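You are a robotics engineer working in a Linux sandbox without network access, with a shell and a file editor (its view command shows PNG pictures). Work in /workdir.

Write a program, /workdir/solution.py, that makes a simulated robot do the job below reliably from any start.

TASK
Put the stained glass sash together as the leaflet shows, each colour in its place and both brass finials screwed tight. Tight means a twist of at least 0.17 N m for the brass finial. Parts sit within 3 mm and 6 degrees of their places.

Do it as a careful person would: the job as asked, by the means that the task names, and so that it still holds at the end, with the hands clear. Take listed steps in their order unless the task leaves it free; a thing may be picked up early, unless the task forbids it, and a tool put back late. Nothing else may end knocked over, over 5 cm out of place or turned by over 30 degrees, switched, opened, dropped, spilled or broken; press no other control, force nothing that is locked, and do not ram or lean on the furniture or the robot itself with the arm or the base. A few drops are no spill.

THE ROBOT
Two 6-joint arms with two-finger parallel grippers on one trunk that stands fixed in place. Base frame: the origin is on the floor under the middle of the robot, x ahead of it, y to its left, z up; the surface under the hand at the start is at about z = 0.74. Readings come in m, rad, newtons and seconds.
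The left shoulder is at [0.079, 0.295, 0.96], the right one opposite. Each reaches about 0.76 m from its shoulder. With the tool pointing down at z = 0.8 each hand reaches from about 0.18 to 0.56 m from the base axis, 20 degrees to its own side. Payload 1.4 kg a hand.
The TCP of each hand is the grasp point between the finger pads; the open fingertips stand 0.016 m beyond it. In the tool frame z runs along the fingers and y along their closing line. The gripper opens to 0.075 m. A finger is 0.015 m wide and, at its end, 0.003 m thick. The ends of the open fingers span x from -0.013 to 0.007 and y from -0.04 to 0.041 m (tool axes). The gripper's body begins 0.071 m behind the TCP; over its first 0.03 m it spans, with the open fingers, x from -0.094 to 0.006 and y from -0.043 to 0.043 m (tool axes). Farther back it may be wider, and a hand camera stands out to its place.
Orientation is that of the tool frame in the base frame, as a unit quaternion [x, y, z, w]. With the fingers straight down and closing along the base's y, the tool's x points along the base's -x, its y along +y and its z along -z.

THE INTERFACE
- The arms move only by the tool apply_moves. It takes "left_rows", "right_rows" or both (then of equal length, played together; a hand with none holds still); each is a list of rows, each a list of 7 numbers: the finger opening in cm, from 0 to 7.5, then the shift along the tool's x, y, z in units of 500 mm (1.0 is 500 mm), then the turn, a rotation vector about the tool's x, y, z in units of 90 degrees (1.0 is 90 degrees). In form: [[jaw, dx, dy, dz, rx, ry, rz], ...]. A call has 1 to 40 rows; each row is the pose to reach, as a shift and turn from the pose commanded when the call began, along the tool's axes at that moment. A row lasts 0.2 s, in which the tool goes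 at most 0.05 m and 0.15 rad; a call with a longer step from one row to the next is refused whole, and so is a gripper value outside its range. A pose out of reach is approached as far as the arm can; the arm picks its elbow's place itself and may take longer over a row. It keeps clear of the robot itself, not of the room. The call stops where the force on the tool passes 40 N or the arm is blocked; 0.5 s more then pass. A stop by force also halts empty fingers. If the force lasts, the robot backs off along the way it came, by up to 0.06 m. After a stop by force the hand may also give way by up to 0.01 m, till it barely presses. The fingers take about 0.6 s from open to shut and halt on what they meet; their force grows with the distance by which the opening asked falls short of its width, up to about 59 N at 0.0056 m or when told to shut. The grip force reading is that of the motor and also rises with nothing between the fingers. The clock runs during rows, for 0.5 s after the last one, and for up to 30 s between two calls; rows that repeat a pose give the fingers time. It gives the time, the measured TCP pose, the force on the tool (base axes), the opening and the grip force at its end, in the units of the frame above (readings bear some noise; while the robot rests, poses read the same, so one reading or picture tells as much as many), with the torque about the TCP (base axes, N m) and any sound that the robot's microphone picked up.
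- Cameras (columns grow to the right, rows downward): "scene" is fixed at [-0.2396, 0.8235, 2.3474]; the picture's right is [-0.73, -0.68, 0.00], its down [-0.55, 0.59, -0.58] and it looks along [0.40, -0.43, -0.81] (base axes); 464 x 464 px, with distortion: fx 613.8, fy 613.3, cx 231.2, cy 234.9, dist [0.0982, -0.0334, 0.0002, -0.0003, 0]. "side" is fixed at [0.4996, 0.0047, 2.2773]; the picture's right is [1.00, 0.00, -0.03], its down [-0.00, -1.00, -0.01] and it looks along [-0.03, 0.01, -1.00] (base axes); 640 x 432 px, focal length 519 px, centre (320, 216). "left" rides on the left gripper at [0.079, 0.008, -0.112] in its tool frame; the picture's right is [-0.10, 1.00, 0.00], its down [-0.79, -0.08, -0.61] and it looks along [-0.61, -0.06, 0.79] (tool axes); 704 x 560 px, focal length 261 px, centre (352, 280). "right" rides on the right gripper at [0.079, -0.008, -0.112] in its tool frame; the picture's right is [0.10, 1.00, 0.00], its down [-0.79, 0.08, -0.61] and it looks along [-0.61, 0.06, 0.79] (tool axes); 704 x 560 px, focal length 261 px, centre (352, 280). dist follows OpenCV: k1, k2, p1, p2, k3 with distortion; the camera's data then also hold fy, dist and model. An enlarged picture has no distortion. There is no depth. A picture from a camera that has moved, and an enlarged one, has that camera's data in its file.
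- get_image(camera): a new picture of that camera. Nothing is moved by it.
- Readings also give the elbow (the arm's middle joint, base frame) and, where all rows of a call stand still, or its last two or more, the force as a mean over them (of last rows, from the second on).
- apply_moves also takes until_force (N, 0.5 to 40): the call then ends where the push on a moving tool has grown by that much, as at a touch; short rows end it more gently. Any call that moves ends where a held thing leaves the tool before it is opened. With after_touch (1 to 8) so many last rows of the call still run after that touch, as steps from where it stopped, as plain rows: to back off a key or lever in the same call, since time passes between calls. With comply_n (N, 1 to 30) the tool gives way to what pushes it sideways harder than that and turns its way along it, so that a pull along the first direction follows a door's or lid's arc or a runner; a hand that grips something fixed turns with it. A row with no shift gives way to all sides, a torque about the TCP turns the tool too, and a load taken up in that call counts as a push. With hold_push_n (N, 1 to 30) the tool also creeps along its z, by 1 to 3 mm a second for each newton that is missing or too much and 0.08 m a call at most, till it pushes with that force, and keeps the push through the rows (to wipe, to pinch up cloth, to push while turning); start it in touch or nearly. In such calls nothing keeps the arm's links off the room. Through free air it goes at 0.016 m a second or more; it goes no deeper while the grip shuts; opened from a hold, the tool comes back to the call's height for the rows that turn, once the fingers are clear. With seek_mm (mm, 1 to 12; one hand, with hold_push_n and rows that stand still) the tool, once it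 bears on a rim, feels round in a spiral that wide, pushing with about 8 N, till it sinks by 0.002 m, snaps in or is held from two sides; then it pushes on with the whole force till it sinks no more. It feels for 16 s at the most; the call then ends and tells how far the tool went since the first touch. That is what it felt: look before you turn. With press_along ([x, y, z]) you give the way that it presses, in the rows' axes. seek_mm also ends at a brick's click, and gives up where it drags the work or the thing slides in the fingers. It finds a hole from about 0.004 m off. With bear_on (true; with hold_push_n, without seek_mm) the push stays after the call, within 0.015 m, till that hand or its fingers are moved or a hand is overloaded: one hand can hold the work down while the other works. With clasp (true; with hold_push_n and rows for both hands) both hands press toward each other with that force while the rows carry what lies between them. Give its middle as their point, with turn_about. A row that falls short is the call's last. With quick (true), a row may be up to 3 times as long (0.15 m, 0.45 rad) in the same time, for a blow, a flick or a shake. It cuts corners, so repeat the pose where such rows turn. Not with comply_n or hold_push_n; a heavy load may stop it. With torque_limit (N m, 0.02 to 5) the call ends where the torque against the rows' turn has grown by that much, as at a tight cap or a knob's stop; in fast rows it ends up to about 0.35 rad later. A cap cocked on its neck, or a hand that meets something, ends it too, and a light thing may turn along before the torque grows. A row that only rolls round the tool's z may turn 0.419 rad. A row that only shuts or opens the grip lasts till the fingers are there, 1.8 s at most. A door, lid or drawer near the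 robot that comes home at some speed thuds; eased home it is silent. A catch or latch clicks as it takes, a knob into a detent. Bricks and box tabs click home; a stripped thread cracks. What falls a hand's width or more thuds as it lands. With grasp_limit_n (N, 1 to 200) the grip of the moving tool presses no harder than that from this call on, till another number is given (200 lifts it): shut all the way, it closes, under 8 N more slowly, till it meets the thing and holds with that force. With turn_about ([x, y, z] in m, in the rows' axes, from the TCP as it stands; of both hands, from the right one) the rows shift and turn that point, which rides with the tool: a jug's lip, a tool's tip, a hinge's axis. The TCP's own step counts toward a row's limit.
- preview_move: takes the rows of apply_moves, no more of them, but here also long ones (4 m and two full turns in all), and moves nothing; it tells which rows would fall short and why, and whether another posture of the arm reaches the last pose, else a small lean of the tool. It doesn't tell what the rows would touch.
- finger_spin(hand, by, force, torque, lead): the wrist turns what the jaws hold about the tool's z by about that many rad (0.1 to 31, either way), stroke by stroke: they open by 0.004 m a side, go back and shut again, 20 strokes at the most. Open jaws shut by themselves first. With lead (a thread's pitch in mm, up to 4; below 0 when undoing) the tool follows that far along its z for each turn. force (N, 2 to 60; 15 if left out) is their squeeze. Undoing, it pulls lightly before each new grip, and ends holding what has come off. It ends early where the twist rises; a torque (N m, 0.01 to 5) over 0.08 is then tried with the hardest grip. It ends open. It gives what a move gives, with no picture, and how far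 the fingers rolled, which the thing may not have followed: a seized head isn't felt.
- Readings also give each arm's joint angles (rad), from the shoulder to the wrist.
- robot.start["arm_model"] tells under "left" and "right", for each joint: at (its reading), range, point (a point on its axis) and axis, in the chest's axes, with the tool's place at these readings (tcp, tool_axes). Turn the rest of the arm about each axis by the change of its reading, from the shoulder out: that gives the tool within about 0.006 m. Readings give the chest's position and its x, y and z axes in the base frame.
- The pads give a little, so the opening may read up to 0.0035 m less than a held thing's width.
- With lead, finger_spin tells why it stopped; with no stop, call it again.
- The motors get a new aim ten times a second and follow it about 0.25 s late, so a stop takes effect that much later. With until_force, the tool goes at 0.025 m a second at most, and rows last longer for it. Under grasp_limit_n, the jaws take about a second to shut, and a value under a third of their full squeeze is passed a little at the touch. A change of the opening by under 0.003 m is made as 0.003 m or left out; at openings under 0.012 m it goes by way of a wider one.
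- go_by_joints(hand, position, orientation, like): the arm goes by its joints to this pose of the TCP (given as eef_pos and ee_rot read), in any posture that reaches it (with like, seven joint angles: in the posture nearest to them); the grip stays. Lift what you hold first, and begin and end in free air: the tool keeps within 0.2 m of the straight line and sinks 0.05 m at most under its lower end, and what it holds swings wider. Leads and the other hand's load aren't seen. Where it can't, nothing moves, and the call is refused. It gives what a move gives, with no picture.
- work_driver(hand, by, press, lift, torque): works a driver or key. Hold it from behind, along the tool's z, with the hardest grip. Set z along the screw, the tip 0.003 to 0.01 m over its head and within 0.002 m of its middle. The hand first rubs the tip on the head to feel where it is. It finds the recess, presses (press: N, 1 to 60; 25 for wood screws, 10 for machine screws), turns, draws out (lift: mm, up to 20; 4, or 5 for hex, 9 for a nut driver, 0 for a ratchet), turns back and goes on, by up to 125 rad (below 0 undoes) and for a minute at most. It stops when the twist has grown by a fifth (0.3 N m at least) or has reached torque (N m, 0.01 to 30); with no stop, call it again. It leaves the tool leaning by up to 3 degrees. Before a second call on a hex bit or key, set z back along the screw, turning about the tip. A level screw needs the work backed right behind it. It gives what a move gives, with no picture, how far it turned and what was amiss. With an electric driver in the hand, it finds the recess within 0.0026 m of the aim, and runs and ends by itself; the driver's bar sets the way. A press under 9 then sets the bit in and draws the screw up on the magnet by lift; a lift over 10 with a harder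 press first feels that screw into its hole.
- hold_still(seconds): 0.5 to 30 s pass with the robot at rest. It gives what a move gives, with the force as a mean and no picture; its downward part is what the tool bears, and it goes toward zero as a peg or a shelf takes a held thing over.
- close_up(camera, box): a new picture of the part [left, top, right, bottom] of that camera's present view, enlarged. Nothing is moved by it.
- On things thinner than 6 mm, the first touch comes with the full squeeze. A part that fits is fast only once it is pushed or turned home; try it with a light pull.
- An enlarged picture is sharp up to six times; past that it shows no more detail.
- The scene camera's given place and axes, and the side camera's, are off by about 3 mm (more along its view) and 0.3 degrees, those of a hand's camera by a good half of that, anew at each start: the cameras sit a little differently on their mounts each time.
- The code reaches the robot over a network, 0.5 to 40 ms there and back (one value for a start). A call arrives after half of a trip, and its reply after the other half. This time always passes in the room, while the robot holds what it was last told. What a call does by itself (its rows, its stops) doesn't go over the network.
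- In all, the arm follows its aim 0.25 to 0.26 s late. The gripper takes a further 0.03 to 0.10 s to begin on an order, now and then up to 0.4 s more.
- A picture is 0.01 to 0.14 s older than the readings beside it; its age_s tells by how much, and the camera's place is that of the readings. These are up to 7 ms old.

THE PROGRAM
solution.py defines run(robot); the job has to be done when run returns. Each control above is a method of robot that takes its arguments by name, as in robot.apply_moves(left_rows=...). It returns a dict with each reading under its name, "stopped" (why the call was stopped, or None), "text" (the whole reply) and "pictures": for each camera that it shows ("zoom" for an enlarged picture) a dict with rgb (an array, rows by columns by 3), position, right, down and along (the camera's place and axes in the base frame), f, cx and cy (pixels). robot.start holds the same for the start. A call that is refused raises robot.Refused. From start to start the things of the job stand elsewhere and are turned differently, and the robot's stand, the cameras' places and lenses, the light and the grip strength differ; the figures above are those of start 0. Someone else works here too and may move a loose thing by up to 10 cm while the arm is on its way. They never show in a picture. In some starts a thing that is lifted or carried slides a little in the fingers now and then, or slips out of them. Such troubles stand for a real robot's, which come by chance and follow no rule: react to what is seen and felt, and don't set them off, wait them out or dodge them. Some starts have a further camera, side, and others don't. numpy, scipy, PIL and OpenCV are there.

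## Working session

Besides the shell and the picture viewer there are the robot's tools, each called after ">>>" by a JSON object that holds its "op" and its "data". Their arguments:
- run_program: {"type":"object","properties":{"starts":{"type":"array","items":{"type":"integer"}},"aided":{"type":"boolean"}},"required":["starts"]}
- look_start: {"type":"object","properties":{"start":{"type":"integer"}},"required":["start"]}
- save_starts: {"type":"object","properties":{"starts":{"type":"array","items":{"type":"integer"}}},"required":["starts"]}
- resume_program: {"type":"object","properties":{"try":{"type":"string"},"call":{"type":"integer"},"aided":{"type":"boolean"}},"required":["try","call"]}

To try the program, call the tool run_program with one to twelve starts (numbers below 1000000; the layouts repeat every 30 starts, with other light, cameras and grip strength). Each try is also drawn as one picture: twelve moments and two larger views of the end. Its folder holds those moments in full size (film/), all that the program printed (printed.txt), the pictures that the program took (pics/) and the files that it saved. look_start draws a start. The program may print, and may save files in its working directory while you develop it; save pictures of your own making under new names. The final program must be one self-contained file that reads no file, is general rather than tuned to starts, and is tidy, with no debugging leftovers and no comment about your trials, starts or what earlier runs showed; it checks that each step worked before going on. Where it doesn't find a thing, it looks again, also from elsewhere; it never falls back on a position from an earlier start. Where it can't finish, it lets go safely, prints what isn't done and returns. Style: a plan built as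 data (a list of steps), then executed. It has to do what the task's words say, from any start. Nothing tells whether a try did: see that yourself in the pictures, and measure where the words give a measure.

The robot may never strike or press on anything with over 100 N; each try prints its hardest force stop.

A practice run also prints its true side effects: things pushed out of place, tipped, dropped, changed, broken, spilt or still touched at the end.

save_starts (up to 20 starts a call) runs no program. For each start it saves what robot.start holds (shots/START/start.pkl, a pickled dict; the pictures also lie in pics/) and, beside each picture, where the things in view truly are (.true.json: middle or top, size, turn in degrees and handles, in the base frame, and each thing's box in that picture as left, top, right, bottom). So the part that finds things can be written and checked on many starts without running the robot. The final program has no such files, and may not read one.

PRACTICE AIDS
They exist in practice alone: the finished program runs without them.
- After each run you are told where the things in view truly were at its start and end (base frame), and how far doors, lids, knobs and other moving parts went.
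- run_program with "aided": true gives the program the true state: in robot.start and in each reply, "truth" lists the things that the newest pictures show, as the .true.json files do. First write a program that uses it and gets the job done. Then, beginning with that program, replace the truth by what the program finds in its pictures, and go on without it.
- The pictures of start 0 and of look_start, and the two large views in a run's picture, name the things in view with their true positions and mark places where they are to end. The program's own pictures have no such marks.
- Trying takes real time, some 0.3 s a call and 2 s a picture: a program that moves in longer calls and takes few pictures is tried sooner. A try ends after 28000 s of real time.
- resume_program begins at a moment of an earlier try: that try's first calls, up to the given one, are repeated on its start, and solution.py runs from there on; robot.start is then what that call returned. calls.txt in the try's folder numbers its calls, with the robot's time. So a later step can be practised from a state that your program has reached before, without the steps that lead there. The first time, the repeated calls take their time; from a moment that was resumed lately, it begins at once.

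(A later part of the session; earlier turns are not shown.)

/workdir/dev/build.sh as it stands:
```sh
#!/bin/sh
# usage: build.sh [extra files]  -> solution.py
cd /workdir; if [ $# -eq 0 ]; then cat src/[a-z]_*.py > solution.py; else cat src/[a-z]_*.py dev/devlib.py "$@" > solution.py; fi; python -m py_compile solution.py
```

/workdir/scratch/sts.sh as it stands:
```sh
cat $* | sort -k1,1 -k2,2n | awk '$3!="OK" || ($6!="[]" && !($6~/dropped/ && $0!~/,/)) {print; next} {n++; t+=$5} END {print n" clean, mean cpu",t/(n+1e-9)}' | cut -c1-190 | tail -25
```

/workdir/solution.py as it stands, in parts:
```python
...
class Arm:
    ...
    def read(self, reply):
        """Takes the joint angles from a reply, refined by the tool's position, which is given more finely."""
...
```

```bash
cd /workdir; head -c 29000 src/i_plan.py
```

```text
# ---------------------------------------------------------------------------------------------------------------------
# The steps of the leaflet. A part's seat lies at x along the frame and z above the table. The other numbers are heights
# over the seat: at 'entry' the part first meets the frame, at 'inside' it can't catch on anything any more, and from
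# 'fall' on it may be let go, where the wedge-shaped fingers can't follow it down between the uprights. All in mm.
# A finial's seat is the start of its thread.

Step = namedtuple("Step", "kind x z entry inside fall")
RAIL_SURFACE, THREAD = STILE_TOP + 20, 5.8
STEPS = [
    *[Step("upright", x, 9, 17, 9, 0) for x in (-MORTISE_X, MORTISE_X)],
    *[Step(colour + " pane", x, 26, 137, 129, 48) for colour, x in (("blue", BAY_X), ("red", 0), ("blue", -BAY_X))],
    *[Step("cross bar", x, 86.7, 76.3, 68, 30) for x in (-BAY_X, 0, BAY_X)],
    *[Step(colour + " pane", x, 97.4, 65.6, 58, 0) for colour, x in (("yellow", BAY_X), ("green", 0), ("yellow", -BAY_X))],
    Step("head rail", 0, STILE_TOP, 32, 3.5, 0),
    *[Step("finial", x, RAIL_SURFACE + THREAD, 6.2, 2.7, 0) for x in (-STUD_X, STUD_X)],
]
SHELVING = Step("any part", 0, 0, 16, 7, 0)


def seat_of(step, height=0.0):
    return shift([step.x * MM, 0, step.z * MM + height])


def twists_of(kind):
    """The turns about the upright axis that leave a part as it is."""
    return turn(Z, np.arange(0, 360, 15 if kind == "finial" else 180) * DEG)


# ---------------------------------------------------------------------------------------------------------------------
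# Planning, on tables of poses: which hand takes a part and how, and what has to be moved first to bring it in reach.

Carry = namedtuple("Carry", "body arm grasp goal cost holder", defaults=[None])
Placed = namedtuple("Placed", "shape name")
LEAST_GAPS, DRAG_DOUBT, STROKE_STEP = np.array([2.5, 2.5, 1, -0.5]) * MM, 0.3, 5 * DEG
LEVEL_LOADS, FIXTURES = ("frame", "rack"), ("rack", "block", "leaflet")
ON_ITS_SIDE = shift(38 * MM * Z) @ turn(Z, [0, 0, np.pi, np.pi]) @ turn(Y, 2 * [np.pi / 2, -np.pi / 2]) @ shift(-32 * MM * Z)
SHELVES = {"upright": "block", **{name + " pane": "rack" for name in GLASS}}


def first_of(ways):
    return next(filter(None, ways), None)


def cost_of(way):
    return way.cost if way else np.inf


def on_its_side(part, T):
    return SHELVES.get(part.kind) == "rack" and abs(T[2, 0]) > 0.9


def ways_to_raise(part, T):
    """The grasps for a fallen part and its stances in a slot. A pane can be pinched off the table only by its long edges,
    and so comes to stand on a short one; from there it can be turned by a corner."""
    if part.kind == "upright":
        return GRASPS["lying upright"], twists_of(part.kind)
    return (GRASPS["lying pane"], ON_ITS_SIDE) if abs(T[2, 1]) > 0.8 else (GRASPS["standing pane"], twists_of(part.kind))


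def slides(body, grasp):
    """Whether a load is slid over the table: the grasp couldn't hold it level, or shut fingers only bear on it."""
    return grasp.widths < (0.025 if body.kind in LEVEL_LOADS else 1 * MM)


def stays_level(body, grasp):
    return body.kind in LEVEL_LOADS or slides(body, grasp)


def arrives(move, site):
    return np.allclose(move.goal[:3, 3], site[:3, 3])


def ways_to_lay(kind, T):
    """The rests in which a part may be set down, the better first. A bar on its side can be turned far enough to fall flat."""
    rest = rest_of(kind, T)
    if kind == "finial" and rest[2, 2] < -0.1:
        return [FINIAL_LYING, rest]
    if kind in ("cross bar", "head rail") and abs(rest[2, 2]) < 0.5:
        return [*turn(X, np.array([15, 42]) * DEG * rest[2, 1]), rest]
    return [rest]


def lift_of(body):
    return 0.024 if isinstance(body.carrier, Body) else 0.008


def riders(standing, body):
    """A body and what it carries, as far as the plan hasn't taken that off."""
    return [b for b, T in standing.items() if b is body or isinstance(b, Body) and b.rides_on(body)
            and np.allclose(inverse(standing[body]) @ T, inverse(body.pose()) @ b.pose(), atol=0.01)]


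def moved(standing, body, T):
    """The poses after a body has been put at T, along with what it carries."""
    return {**standing, **{b: T @ inverse(standing[body]) @ standing[b] for b in riders(standing, body)}}


def without(standing, *bodies):
    gone = [b for body in bodies for b in riders(standing, body)]
    return {b: T for b, T in standing.items() if b not in gone}


def swept(body, start, goal):
    """The room that a body needs to slide from one pose to another."""
    return {Placed(body.shape, (body, k)): T for k, T in enumerate(between(start, goal, 5))}


def elbow_room(body, T):
    """The room that a hand needs round a small part."""
    spot = shift([*apply(T, [body.shape.centre])[0, :2], TABLE_Z])
    return {Placed(SHAPES["rack"], (body, k)): spot @ turn(Z, k * np.pi / 2) for k in (0, 1)}


def is_near(body, standing, others, distance):
    return gaps(apply(standing[body], body.shape.skin)[None], 0, others)[0] < distance


def built_before(step):
    """The frame and the parts that are in it when a step begins, in the frame's axes."""
    return {Placed(SHAPES["frame"], None): np.eye(4), **{Placed(SHAPES[s.kind], s): seat_of(s) for s in STEPS[:STEPS.index(step)]}}


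def lowest_heights(step, grasps, opening):
    """For each grasp (in the seat's axes), how near to the seat the hand can bring the part; infinite if not near enough."""
    heights = np.r_[np.arange(0, step.fall + 1, 2), np.linspace(step.fall + 8, step.entry + 20, 3)] * MM
    built, hand = built_before(step), hand_balls(opening)
    free = np.ones(len(grasps), bool)
    lowest = np.full(len(grasps), np.inf)
    for height in heights[::-1]:
        free[free] = gaps(apply(seat_of(step, height) @ grasps[free], hand[:, :3]), hand[:, 3], built) > 1.5 * MM
        lowest[free & (height <= step.fall * MM)] = height
    return lowest


def stroke_for(seat, arms):
    """A hand for a finial on its stud, and a clockwise run of poses, over 200 degrees at the most, in which it can hold it.
    The fingers slant only where the wrist can't point them straight down."""
    strokes = []
    for grasp in SCREWING_GRASPS:
        turns = turn(Z, np.arange(2 * np.pi, -2 * np.pi, -STROKE_STEP)) @ grasp
        for arm in arms:
            q = arm.solve(seat @ shift([[-THREAD * MM * Z], [0.03 * Z]]) @ turns)
            able = np.flatnonzero(np.isfinite(posture_costs(q)).all(axis=0))
            run = max(np.split(able, np.flatnonzero(np.diff(able) > 1) + 1), key=len)
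            spare = max(0, len(run) - 41) // 2
            strokes.append((arm, turns[run[spare:len(run) - spare]]))
        arm, turns = max(strokes, key=lambda stroke: len(stroke[1]))
        if len(turns) > 20:
            break
    return arm, turns


class Planner:
    """Its variety is raised after a failure, so that other ways get their turn; its least gap is lowered where it finds no way."""

    def __init__(self, scene, frame):
        self.scene, self.frame, self.falls, self.seats, self.site = scene, frame, {}, {}, np.eye(4)
        self.random, self.variety, self.least_gap = np.random.default_rng(0), 0.0, LEAST_GAPS[0]

    def reach_costs(self, arm, T, grasps, standing, lift, costs, enough):
        """Adds to each grasp's cost that of taking or leaving a body at T, and of lifting it from there. The cheapest grasps are
        checked till enough of them are found free; the cost of all others is infinite."""
        tools, checked = T @ grasps.poses, np.full(len(costs), np.inf)
        able = np.flatnonzero(np.isfinite(costs) & (tools[:, 2, 2] < -0.3))
        out = way_out(tools[able])
        q = arm.solve(shift(np.array([0 * out, 0.02 * out, 0.045 * out, 0 * out + lift * Z])) @ tools[able])
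        costs = costs[able] + posture_costs(q).max(axis=0)
        order = np.argsort(costs)[:np.isfinite(costs).sum()]
        for k in np.split(order, range(enough, len(order), 30)):
            for postures in (q[:1], q[1:]):
                if len(k):
                    openings = np.tile(grasps.openings[able[k]], len(postures))
                    gap = hand_gaps(arm, postures[:, k].reshape(-1, 6), openings, standing, 2 * MM).reshape(-1, len(k)).min(axis=0)
                    costs[k] += 150 * np.maximum(0, 6 * MM - gap)
                    k = k[gap > self.least_gap]
            checked[able[k]] = costs[k]
            if np.isfinite(checked).sum() >= enough:
                break
        return checked

    def taking_costs(self, arm, body, grasps, standing, costs, enough):
        costs = costs + self.random.uniform(0, self.variety, len(costs))
        return self.reach_costs(arm, standing[body], grasps, standing, lift_of(body), costs, enough)

    def seat_costs(self, arm, step, site):
        """The cost of each twist and grasp of the part for setting it into the frame at that site."""
        grasps = GRASPS[step.kind]
        poses, square = twists_of(step.kind)[:, None] @ grasps.poses, ~grasps.rough
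        if step not in self.falls:
            self.falls[step] = np.full(poses.shape[:2], np.inf)
            falls = lowest_heights(step, poses[:, square].reshape(-1, 4, 4), grasps.widths[square].max() + 4 * MM)
            self.falls[step][:, square] = falls.reshape(len(poses), -1)
        if not np.array_equal(site, self.site):
            self.site, self.seats = site, {}
        if (arm, step) not in self.seats:
            liking = {"upright": 8 * grasps.points[:, 2], "finial": grasps.poses[:, 2, 2] + 1}
            costs = grasps.costs + liking.get(step.kind, 0) + 80 * self.falls[step]
            able = np.isfinite(costs)
            heights = np.array([self.falls[step][able], np.full(able.sum(), (step.entry + 22) * MM)])
            q = arm.solve(site @ shift(heights[..., None] * Z) @ seat_of(step) @ poses[able], margin=1.3)
            costs[able] += posture_costs(q).max(axis=0) + 0.1 * np.nan_to_num(np.abs(q[0, :, 4] - np.pi / 2))
            self.seats[arm, step] = costs
        return self.seats[arm, step]

    def fitting(self, step, part, standing):
        """The best way to take a part and set it into the frame, or None."""
        site, grasps, twists, ways = standing[self.frame], GRASPS[part.kind], twists_of(part.kind), []
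        for arm in self.scene.arms:
            costs = self.seat_costs(arm, step, site)
            least = costs.min(axis=0)
            costs = costs + self.taking_costs(arm, part, grasps, standing, least, 4) - np.where(np.isfinite(least), least, 0)
            twist, k = np.unravel_index(np.argsort(costs, axis=None)[:min(16, np.isfinite(costs).sum())], costs.shape)
            if len(k):
                q = arm.solve(site @ seat_of(step, step.entry * MM) @ twists[twist] @ grasps.poses[k], margin=0)
                free = hand_gaps(arm, q, grasps.widths[k], without(standing, part)) > 0
                ways += [Carry(part, arm, chosen(grasps, j), seat_of(step) @ twists[i], costs[i, j], self.frame)
                         for i, j in zip(twist[free], k[free])]
        return min(ways, key=lambda way: way.cost, default=None)

    def level_path(self, arm, body, grasp, standing, goal):
        """Poses along which a heavy body can be carried level to the goal, or None."""
        start, others = standing[body], without(standing, body)
        load, step, share = load_points(self.scene, body), as_twist(inverse(start) @ goal), np.linspace(0, 1, 25)
        leads = (1, 2, 0.5) if abs(step[5]) > 0.3 else (1,)
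        for height, lead in itertools.product((0.001,) if slides(body, grasp) else (0.008, 0.045, 0.07, 0.1), leads):
            poses = shift(height * Z) @ start @ [as_pose(step * np.repeat([gone, gone ** lead], 3)) for gone in share]
            q = arm.solve(poses @ grasp.poses)
            if np.isnan(q).any() or np.abs(np.diff(q, axis=0)).max() > 0.5:
                continue
            room = np.minimum(gaps(apply(poses, load), 0, others), hand_gaps(arm, q, grasp.widths, others, 0.02))
            growth = 0.03 * share * (body.kind in LEVEL_LOADS)
            if np.all(room > np.minimum(0.012, np.minimum(room[0] + growth, room[-1] + growth[::-1]) - 3 * MM)):
                return poses
        return None

    def carrying(self, body, standing, goals, worth=lambda goal: 0, grasps=None, enough=1):
        """The best way to carry a body to one of the first few goals that will do; worth(goal) is the cost of leaving it there."""
        grasps, takes, found = grasps or GRASPS[body.kind], [], []
        for arm in self.scene.arms:
            costs = self.taking_costs(arm, body, grasps, standing, grasps.costs, 40)
            able = np.flatnonzero(np.isfinite(costs))
            if len(able) and len(goals):
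                q = arm.solve(goals[:, None] @ grasps.poses[able[::1 + len(able) * len(goals) // 8000]])
                takes.append((arm, costs, np.isfinite(posture_costs(q)).any(axis=1)))
        for k in np.flatnonzero(np.any([reach for _, _, reach in takes] or [[False]], axis=0))[:50]:
            after, ways = moved(standing, body, goals[k]), []
            for arm, costs, reach in takes:
                total = self.reach_costs(arm, goals[k], grasps, after, 0.02, costs, 6) if reach[k] else []
                ways += [Carry(body, arm, chosen(grasps, j), goals[k], total[j]) for j in np.flatnonzero(np.isfinite(total))]
            further = worth(goals[k]) if ways else np.inf
            for way in sorted(ways, key=lambda way: way.cost)[:8] if np.isfinite(further) else []:
                if not stays_level(body, way.grasp) or self.level_path(way.arm, body, way.grasp, standing, way.goal) is not None:
                    found.append(way._replace(cost=way.cost + further))
                    break
            if len(found) >= enough:
                break
        return min(found, key=lambda way: way.cost, default=None)

    def free_places(self, body, rest, worlds):
        spots = grid(np.arange(0.24, 0.62, 0.02), np.arange(-0.56, 0.57, 0.02), [TABLE_Z - apply(rest, body.shape.skin)[:, 2].min()])
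        return self.handy(body, (shift(spots) @ turn(Z, self.random.uniform(0, 2 * np.pi, (4, len(spots))))).reshape(-1, 4, 4) @ rest, worlds)

    def places_near(self, body, standing, yaws):
        x, y, yaw = grid(*[np.arange(-0.1, 0.11, 0.02)] * 2, yaws).T
        return self.handy(body, shift(np.column_stack([x, y, 0 * x])) @ standing[body] @ turn(Z, yaw), [standing])

    def handy(self, body, goals, worlds):
        """Those poses on the table that keep clear of everything in each of these worlds; the handier ones first."""
        points = apply(goals, body.shape.skin[::1 + len(body.shape.skin) // 30])
        points[..., 2] = TABLE_Z + 4 * MM
        room = np.min([gaps(points, 0.02, without(world, body)) + 0.02 for world in worlds], axis=0)
        reach = np.min([np.abs(np.linalg.norm(goals[:, :2, 3] - arm_base(hand)[:2], axis=1) - 0.37) for hand in SIDE], axis=0)
        costs = 4 * reach - 20 * room + np.abs(goals[:, 1, 3]) + self.random.uniform(0, 0.4, len(goals))
        usable = np.flatnonzero((room > 0.022) & (self.scene.inside_table(points).min(axis=1) > 0.03))
        return goals[usable[np.argsort(costs[usable])]]

    def errand(self, step, part, now, later, reserved):
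        """A move, to be made now, that brings a part nearer to being fitted when the table looks as it will later."""
        def fitted_from(goal):
            return cost_of(self.fitting(step, part, {**later, part: goal}))

        def taken_from(goal):
            return min(self.taking_costs(arm, part, grasps, {**now, part: goal}, square_costs, 2).min() for arm in fitters)

        grasps = GRASPS[part.kind]
        square_costs = np.where(grasps.rough, np.inf, grasps.costs)
        fitters = [arm for arm in self.scene.arms if np.isfinite(self.seat_costs(arm, step, later[self.frame])).any()]
        for worlds, worth in (([now, {**later, **reserved}], fitted_from), ([now], taken_from)):
            for rest in ways_to_lay(part.kind, now[part]):
                goals = self.free_places(part, rest, worlds)
                near = [np.linalg.norm(goals[:, :2, 3] - arm_base(arm.hand)[:2], axis=1) < 0.53 for arm in fitters]
                move = self.carrying(part, now, goals[np.any(near, axis=0)], lambda goal: worth(at_rest(part.kind, goal)), enough=3)
                if move:
                    return move
        return None

    def shelving(self, step, part, standing, in_hand=False):
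        """The best way to stand a fallen part in a free slot from which it can be fitted, or first turned; or None."""
        (grasps, stances), ways = ways_to_raise(part, standing[part]), []
        slots = [(holder, slot) for holder in self.scene.all(SHELVES[part.kind]) for _, slot in CONTENTS[holder.kind]
                 if gaps(apply(standing[holder] @ slot, [[0, 0, 0.03]])[None], 0, without(standing, part))[0] > 0]
        for arm in self.scene.arms:
            costs = grasps.costs if in_hand else self.taking_costs(arm, part, grasps, standing, grasps.costs, 60)
            for (holder, slot), stance in itertools.product(slots, stances) if np.isfinite(costs).any() else []:
                after = {**standing, part: standing[holder] @ slot @ stance}
                total = self.reach_costs(arm, after[part], grasps, after, 0.04, costs, 1)
                if np.isfinite(total).any():
                    ways.append((Carry(part, arm, chosen(grasps, total.argmin()), slot @ stance, total.min(), holder), after))
        return next((way for way, after in sorted(ways, key=lambda pair: pair[0].cost)
                     if self.fitting(step, part, after) or on_its_side(part, after[part]) and self.shelving(step, part, after)), None)

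    def raising(self, step, part, now):
        """A move for a pane or an upright that has fallen: it is stood in a slot, or it or a holder is first put where that can be done."""
        def putting(body, goals, grasps=None, in_hand=False):
            return self.carrying(body, now, goals, lambda goal: cost_of(self.shelving(step, part, moved(now, body, goal), in_hand)), grasps)

        def places_for(holder):
            if holder.kind == "rack":
                return self.places_near(holder, now, np.arange(-90, 91, 30) * DEG)
            return self.free_places(holder, np.eye(4), [now]) if len(riders(now, holder)) == 1 else []

        rest = rest_of(part.kind, now[part])
        if self.shelving(step, part, now, in_hand=True):
            return self.shelving(step, part, now) or putting(part, self.free_places(part, rest, [now]), ways_to_raise(part, rest)[0])
        return first_of(putting(holder, places_for(holder), in_hand=True) for holder in self.scene.all(SHELVES[part.kind]))

    def least_taking_cost(self, part, standing):
        grasps = ways_to_raise(part, standing[part])[0] if part.kind in SHELVES else GRASPS[part.kind]
        return min(self.taking_costs(arm, part, grasps, standing, grasps.costs, 2).min() for arm in self.scene.arms)

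    def dragging(self, part, now, world):
        """For a part that no hand can take in that world, a way to drag it to where one can; lengthwise, if it might tip over."""
        def taken_from(goal):
            return self.least_taking_cost(part, {**now, part: at_rest(part.kind, goal)})

        if np.isfinite(self.least_taking_cost(part, world)):
            return None
        rest, goals = rest_of(part.kind, now[part]), self.places_near(part, now, [0])
        size, ways = np.ptp(apply(rest, part.shape.box), axis=0), (goals - now[part])[:, :3, 3] @ (now[part] @ inverse(rest))[:3, :3]
        tipping = np.max(np.abs(unit(ways)) / size, axis=1) * size[2] > 0.46
        return self.carrying(part, now, np.vstack([goals[~tipping], goals[tipping]]), taken_from, presses(part.kind, rest), 5)

    def station(self, rack, jobs, standing):
        """The nearest place for a rack from which its panes can be fitted with ease, or else the first few of them."""
        nearer, aside, yaw = grid(np.arange(0, 0.22, 0.01), np.arange(-0.09, 0.091, 0.015), (-0.25, 0, 0.25)).T
        order = np.argsort(np.hypot(nearer, 1.3 * aside) + 0.1 * np.abs(yaw))
        goals = (shift(np.column_stack([-nearer, aside, 0 * yaw])) @ standing[rack] @ turn(Z, yaw))[order]
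        points, start, others = apply(goals, rack.shape.skin[::4]), apply(standing[rack], rack.shape.skin[::4]), without(standing, rack)
        on_the_way = np.min([gaps(start + share * (points - start), 0, others) for share in (0.25, 0.5, 0.75)], axis=0)
        goals = goals[(gaps(points, 0, others) > 0.015) & (on_the_way > 0.012) & (self.scene.inside_table(points).min(axis=1) > 0.02)]
        easy = []
        for step, pane in jobs:
            able = {arm: np.isfinite(self.seat_costs(arm, step, standing[self.frame])).any(axis=0) for arm in self.scene.arms}
            easy.append(np.any([(posture_costs(arm.solve(goals[:, None] @ pane.relative() @ GRASPS[pane.kind].poses[k][::1 + k.sum() // 20]))
                                 < 0.1).any(axis=1) for arm, k in able.items()], axis=0))
        for count in range(len(jobs), 0, -1):
            for goal in goals[np.all(easy[:count], axis=0)][:60:2]:
                if all(self.fitting(step, pane, moved(standing, rack, goal)) for step, pane in jobs[:count]):
                    return goal
        return None

    def sliding(self, rack, standing, goals):
        """A way to slide a rack to one of the goals; where its cleats are out of reach, to draw it nearer by the top of a pane."""
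        hooks, T = GRASPS["hooked pane"], standing[rack]
        hooks = chosen(hooks, gaps(apply(T, hooks.points)[:, None], 0, standing) < 0)
        nearer = T @ shift(np.outer((0.07, 0.055, 0.04), -np.sign(T[0, 1]) * Y))
        nearer = nearer[gaps(apply(nearer, rack.shape.skin), 0, without(standing, rack)) > 0.01]
        far = goals[0, 0, 3] < T[0, 3] - 0.04
        return self.carrying(rack, standing, goals) or far and self.carrying(rack, standing, nearer, grasps=hooks)

    def jobs(self, steps, standing):
        """Gives each step its part: of a kind, the farther left a part stands, the farther left its seat."""
        parts = {}
        for kind in {step.kind for step in steps}:
            loose = sorted((body for body in self.scene.all(kind) if body.carrier is not self.frame), key=lambda b: standing[b][1, 3])
            parts.update(zip(sorted((step for step in steps if step.kind == kind), key=lambda step: step.x), loose))
        return [(step, parts[step]) for step in steps]

    def heavy_move(self, body, goal, now):
        """A way to bring a rack or the frame to its goal, or part of the way where no one grasp will do."""
        def clear(goals):
            return goals[gaps(apply(goals, body.shape.skin), 0, without(now, body)) > 8 * MM]

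        if not len(clear(goal[None])):
            return None
        if body is not self.frame:
            return self.sliding(body, now, goal[None])
        goals = goal @ twists_of("frame")[:1 + (len(riders(now, body)) == 1)]
        way = min(map(as_twist, inverse(now[body]) @ goals), key=lambda twist: abs(twist[5]))
        stages = now[body] @ [as_pose(way * np.repeat(shares, 3)) for shares in grid((0.7, 0.5, 0.3), (0.5, 0, 1))]
        return self.carrying(body, now, goals, enough=2) or np.linalg.norm(way[:3]) > 0.15 and self.carrying(body, now, clear(stages))

    def spare_blocks(self, standing):
        """The block isn't needed any more once both uprights are in the frame."""
        def is_in(upright):
            return np.allclose((inverse(standing[self.frame]) @ standing[upright])[1:3, 3], [0, STEPS[0].z * MM], atol=0.01)

        return self.scene.all("block") if all(map(is_in, self.scene.all("upright"))) else []

    def targets(self, site, jobs, now):
        """Where the frame and the racks have to go, as far as they aren't there, and the room to be kept free for that."""
        targets, reserved, bare = {}, {}, without(now, *[part for _, part in jobs if not part.carrier])
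        if not np.allclose(site, now[self.frame]):
            targets[self.frame] = reserved[Placed(self.frame.shape, (self.frame, None))] = site
            way = self.heavy_move(self.frame, site, bare)
            if way and (slides(self.frame, way.grasp) or not arrives(way, site)):
                reserved.update(swept(self.frame, now[self.frame], way.goal))
        bare = moved(bare, self.frame, site)
        for rack in self.scene.all("rack"):
            panes = [(step, pane) for step, pane in jobs if pane.carrier is rack and not on_its_side(pane, now[pane])]
            if all(self.fitting(step, pane, without(bare, *self.scene.all("block"))) for step, pane in panes):
                continue
            goal = self.station(rack, panes, bare)
            if self.spare_blocks(now) and (goal is None or not self.heavy_move(rack, goal, bare)):
                goal = self.station(rack, panes, without(bare, *self.spare_blocks(now)))
            if goal is not None:
                targets[rack] = goal
                reserved.update(swept(rack, now[rack], goal))
        return targets, reserved

    def next_move(self, site, jobs, now, targets, reserved, given_up):
        """The light things are moved first, while the middle of the table is free. One that can't be taken is given up
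        till its neighbours have made room, and dragged if its turn comes before that."""
        later = now
        for body, goal in targets.items():
            later = moved(later, body, goal)
        for block in self.spare_blocks(now):
            if is_near(block, now, reserved, 0.012):
                return self.carrying(block, now, self.free_places(block, np.eye(4), [now, {**later, **reserved}]))
        for step, part in jobs:
            loose = part not in given_up and (not part.carrier or on_its_side(part, now[part]))
            if loose and (is_near(part, now, reserved, 0.014) or not self.fitting(step, part, later)):
                move = self.raising(step, part, now) if part.kind in SHELVES else self.errand(step, part, now, later, reserved)
                move = move or self.dragging(part, now, {part: now[part]})
                if not move:
                    given_up.add(part)
                    reserved.update(elbow_room(part, now[part]))
                move = move or self.next_move(site, jobs, now, targets, reserved, given_up)
                return move or step is jobs[0][0] and self.dragging(part, now, now)
            later = {**later, part: site @ seat_of(step)}
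        return first_of(self.heavy_move(body, goal, now) for body, goal in reversed(targets.items()))

    def preparation(self, site, jobs, now):
        """The moves that make room and bring the parts in reach and the frame to the site, and the table after them."""
        (targets, reserved), moves, given_up = self.targets(site, jobs, now), [], set()
        while len(moves) < 16 and (move := self.next_move(site, jobs, now, targets, reserved, given_up)):
            moves.append(move)
            goal = now[move.holder] @ move.goal if move.holder else at_rest(move.body.kind, move.goal)
            now = moved(now, move.body, site if arrives(move, site) and move.body is self.frame else goal)
            if move.body is self.frame and not arrives(move, site):
                targets, reserved = self.targets(site, jobs, now)
            elif move.body.kind != "rack" or not move.grasp.rough:
                targets.pop(move.body, None)
                reserved = {key: T for key, T in reserved.items() if key.name[0] is not move.body}
            given_up = {part for _, part in jobs if sum(other.body is part for other in moves) > 3}
        return moves, now

    def rehearse(self, site, jobs, now):
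        """The moves to be made now for a site, and how many steps stay in doubt even if more is moved when their turn comes.
        A drag counts as a part of a doubt."""
        (moves, now), put_off, doubtful = self.preparation(site, jobs, now), [], 0
        if not np.allclose(site, now[self.frame]):
            return moves, len(jobs)
        for number, (step, part) in enumerate(jobs):
            if not self.fitting(step, part, now):
                more, now = self.preparation(site, jobs[number:], now) if number else ([], now)
                put_off += more
                doubtful += 0.01 if self.fitting(step, part, now) else 1
            now = {**now, part: site @ seat_of(step)}
        return moves, doubtful + DRAG_DOUBT * sum(move.grasp.widths == 0 for move in moves + put_off)

    def sites(self, standing):
        """Places for the frame, the most promising first."""
        x, y, yaw = grid(np.arange(0.33, 0.455, 0.01), np.arange(-0.1, 0.101, 0.0125), np.arange(70, 111, 10) * DEG).T
        sites = shift(np.column_stack([x, y, 0 * x + TABLE_Z])) @ turn(Z, yaw)
        points = apply(sites, self.frame.shape.skin[self.frame.shape.skin[:, 2] < 0.01][::2])
        costs = 12 * np.abs(x - 0.37) + 6 * np.abs(y) + 1.5 * 
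```

```bash
cd /workdir; tail -c +29001 src/i_plan.py
```

```text
np.abs(yaw - np.pi / 2) + self.random.uniform(0, 2 * self.variety, len(x))
        costs[self.scene.inside_table(points).min(axis=1) < 0.02] = np.inf
        for body, T in without(standing, self.frame).items():
            if body.carrier is None:
                room = gaps(points, 0.02, {body: T}) + 0.02
                costs += np.where(room < 0.012, np.inf, 30 * (0.05 - room)) if body.kind in FIXTURES else 0.4 * (room < 0.012) + 0.3 * (room < 0.035)
        tried = np.zeros((0, 3))
        for k in np.argsort(costs)[:np.isfinite(costs).sum()]:
            if np.all(np.linalg.norm((tried - [x[k], y[k], yaw[k]]) * [1, 1, 0.12], axis=1) > 0.024):
                tried = np.vstack([tried, [x[k], y[k], yaw[k]]])
                yield sites[k]

    def serves(self, site, steps):
        """Whether the seats of these steps are in reach with the frame at that site, and the finials can be turned there."""
        arms = self.scene.arms
        return (all(len(stroke_for(site @ seat_of(step), arms)[1]) > 15 for step in STEPS[-2:])
                and all(any(np.isfinite(self.seat_costs(arm, step, site)).any() for arm in arms) for step in steps))

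    def best_preparation(self, steps, earlier_site):
        """A site for the frame, and the moves that make things ready for these steps there. The frame stays if it can."""
        now, plans, errors = self.scene.poses(), [], shift([[0, 0, 0], [0.005, 0.005, 0], [0.005, -0.005, 0]])
        sites = itertools.chain((site for site in (now[self.frame], earlier_site) if self.serves(site, steps)),
                                (site for site in self.sites(now) if all(self.serves(T, steps) for T in errors @ site)))
        for site in itertools.islice(sites, 8):
            moves, doubtful = self.rehearse(site, self.jobs(steps, now), now)
            plans.append((doubtful, site, moves))
            if doubtful < (1 if site is now[self.frame] else DRAG_DOUBT):
                break
        if not plans:
            raise Trouble("there is no room for the frame")
        return min(plans, key=lambda plan: plan[0])[1:]
```

```bash
cd /workdir; sleep 560; sh scratch/sts.sh scratch/out_a.txt scratch/out_b.txt
```

```text
20 clean, mean cpu 53.65
```

```bash
cd /workdir; sleep 280; sh scratch/sts.sh scratch/out_a.txt scratch/out_b.txt; pgrep -f st.py; cat dev/full.py
```

```text
29 clean, mean cpu 55.6897
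16813
RESUME=None; UPTO=99
_print=print; NOTES=[]
def print(*a,**k):
    if k: return _print(*a,**k)
    log('###',*a); e=sys.exc_info()[1]
    if e is not None:
        tb=traceback.extract_tb(e.__traceback__); log('    at',' > '.join(f.name for f in tb if f.name not in('_','<lambda>','achieve')))
        if not isinstance(e,Trouble): log(traceback.format_exc())
        if not isinstance(e,(Trouble,)) or len(NOTES)>=14 or sum(n.split(':',1)[1]==str(e)[:60] for n in NOTES[-2:])==2-('no hand' in str(e)) and 'no hand' in NOTES[-1]+'no hand'*('no hand' not in str(e)): raise KeyboardInterrupt
        NOTES.append('%d:%s'%(ROBOT[0].n,str(e)[:60])); dump(BUILDER[0],'fail_%04d.pkl'%ROBOT[0].n)
BUILDER=[None]
def run(robot):
    ROBOT[0]=robot=Counted(robot)
    if RESUME: W=load(RESUME); robot.n=int(RESUME[-8:-4])
    else: W=Builder(robot); W.done=0
    BUILDER[0]=W
    try:
        while W.done<min(UPTO,len(PLAN)):
            dump(W,'state_%04d.pkl'%robot.n); log('TASK',W.done,PLAN[W.done].words)
            if not W.achieve(PLAN[W.done]): W.give_up(); break
            W.done+=1
        dump(W,'state_%04d.pkl'%robot.n)
    except (Exception,KeyboardInterrupt) as e: log(traceback.format_exc()); NOTES.append(repr(e.__context__ or e)[:80])
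    log('END',W.done,STATS,'cpu',time.process_time()); _print('done',W.done,'of',len(PLAN),'troubles',len(NOTES),NOTES[-1:])
```

```bash
cd /workdir; sleep 30; sh scratch/sts.sh scratch/out_a.txt scratch/out_b.txt; pgrep -f st.py; sh dev/build.sh dev/trace.py dev/full.py; python -c "import ast;ast.parse(open('solution.py').read())"
```

```text
30 clean, mean cpu 55.6
```

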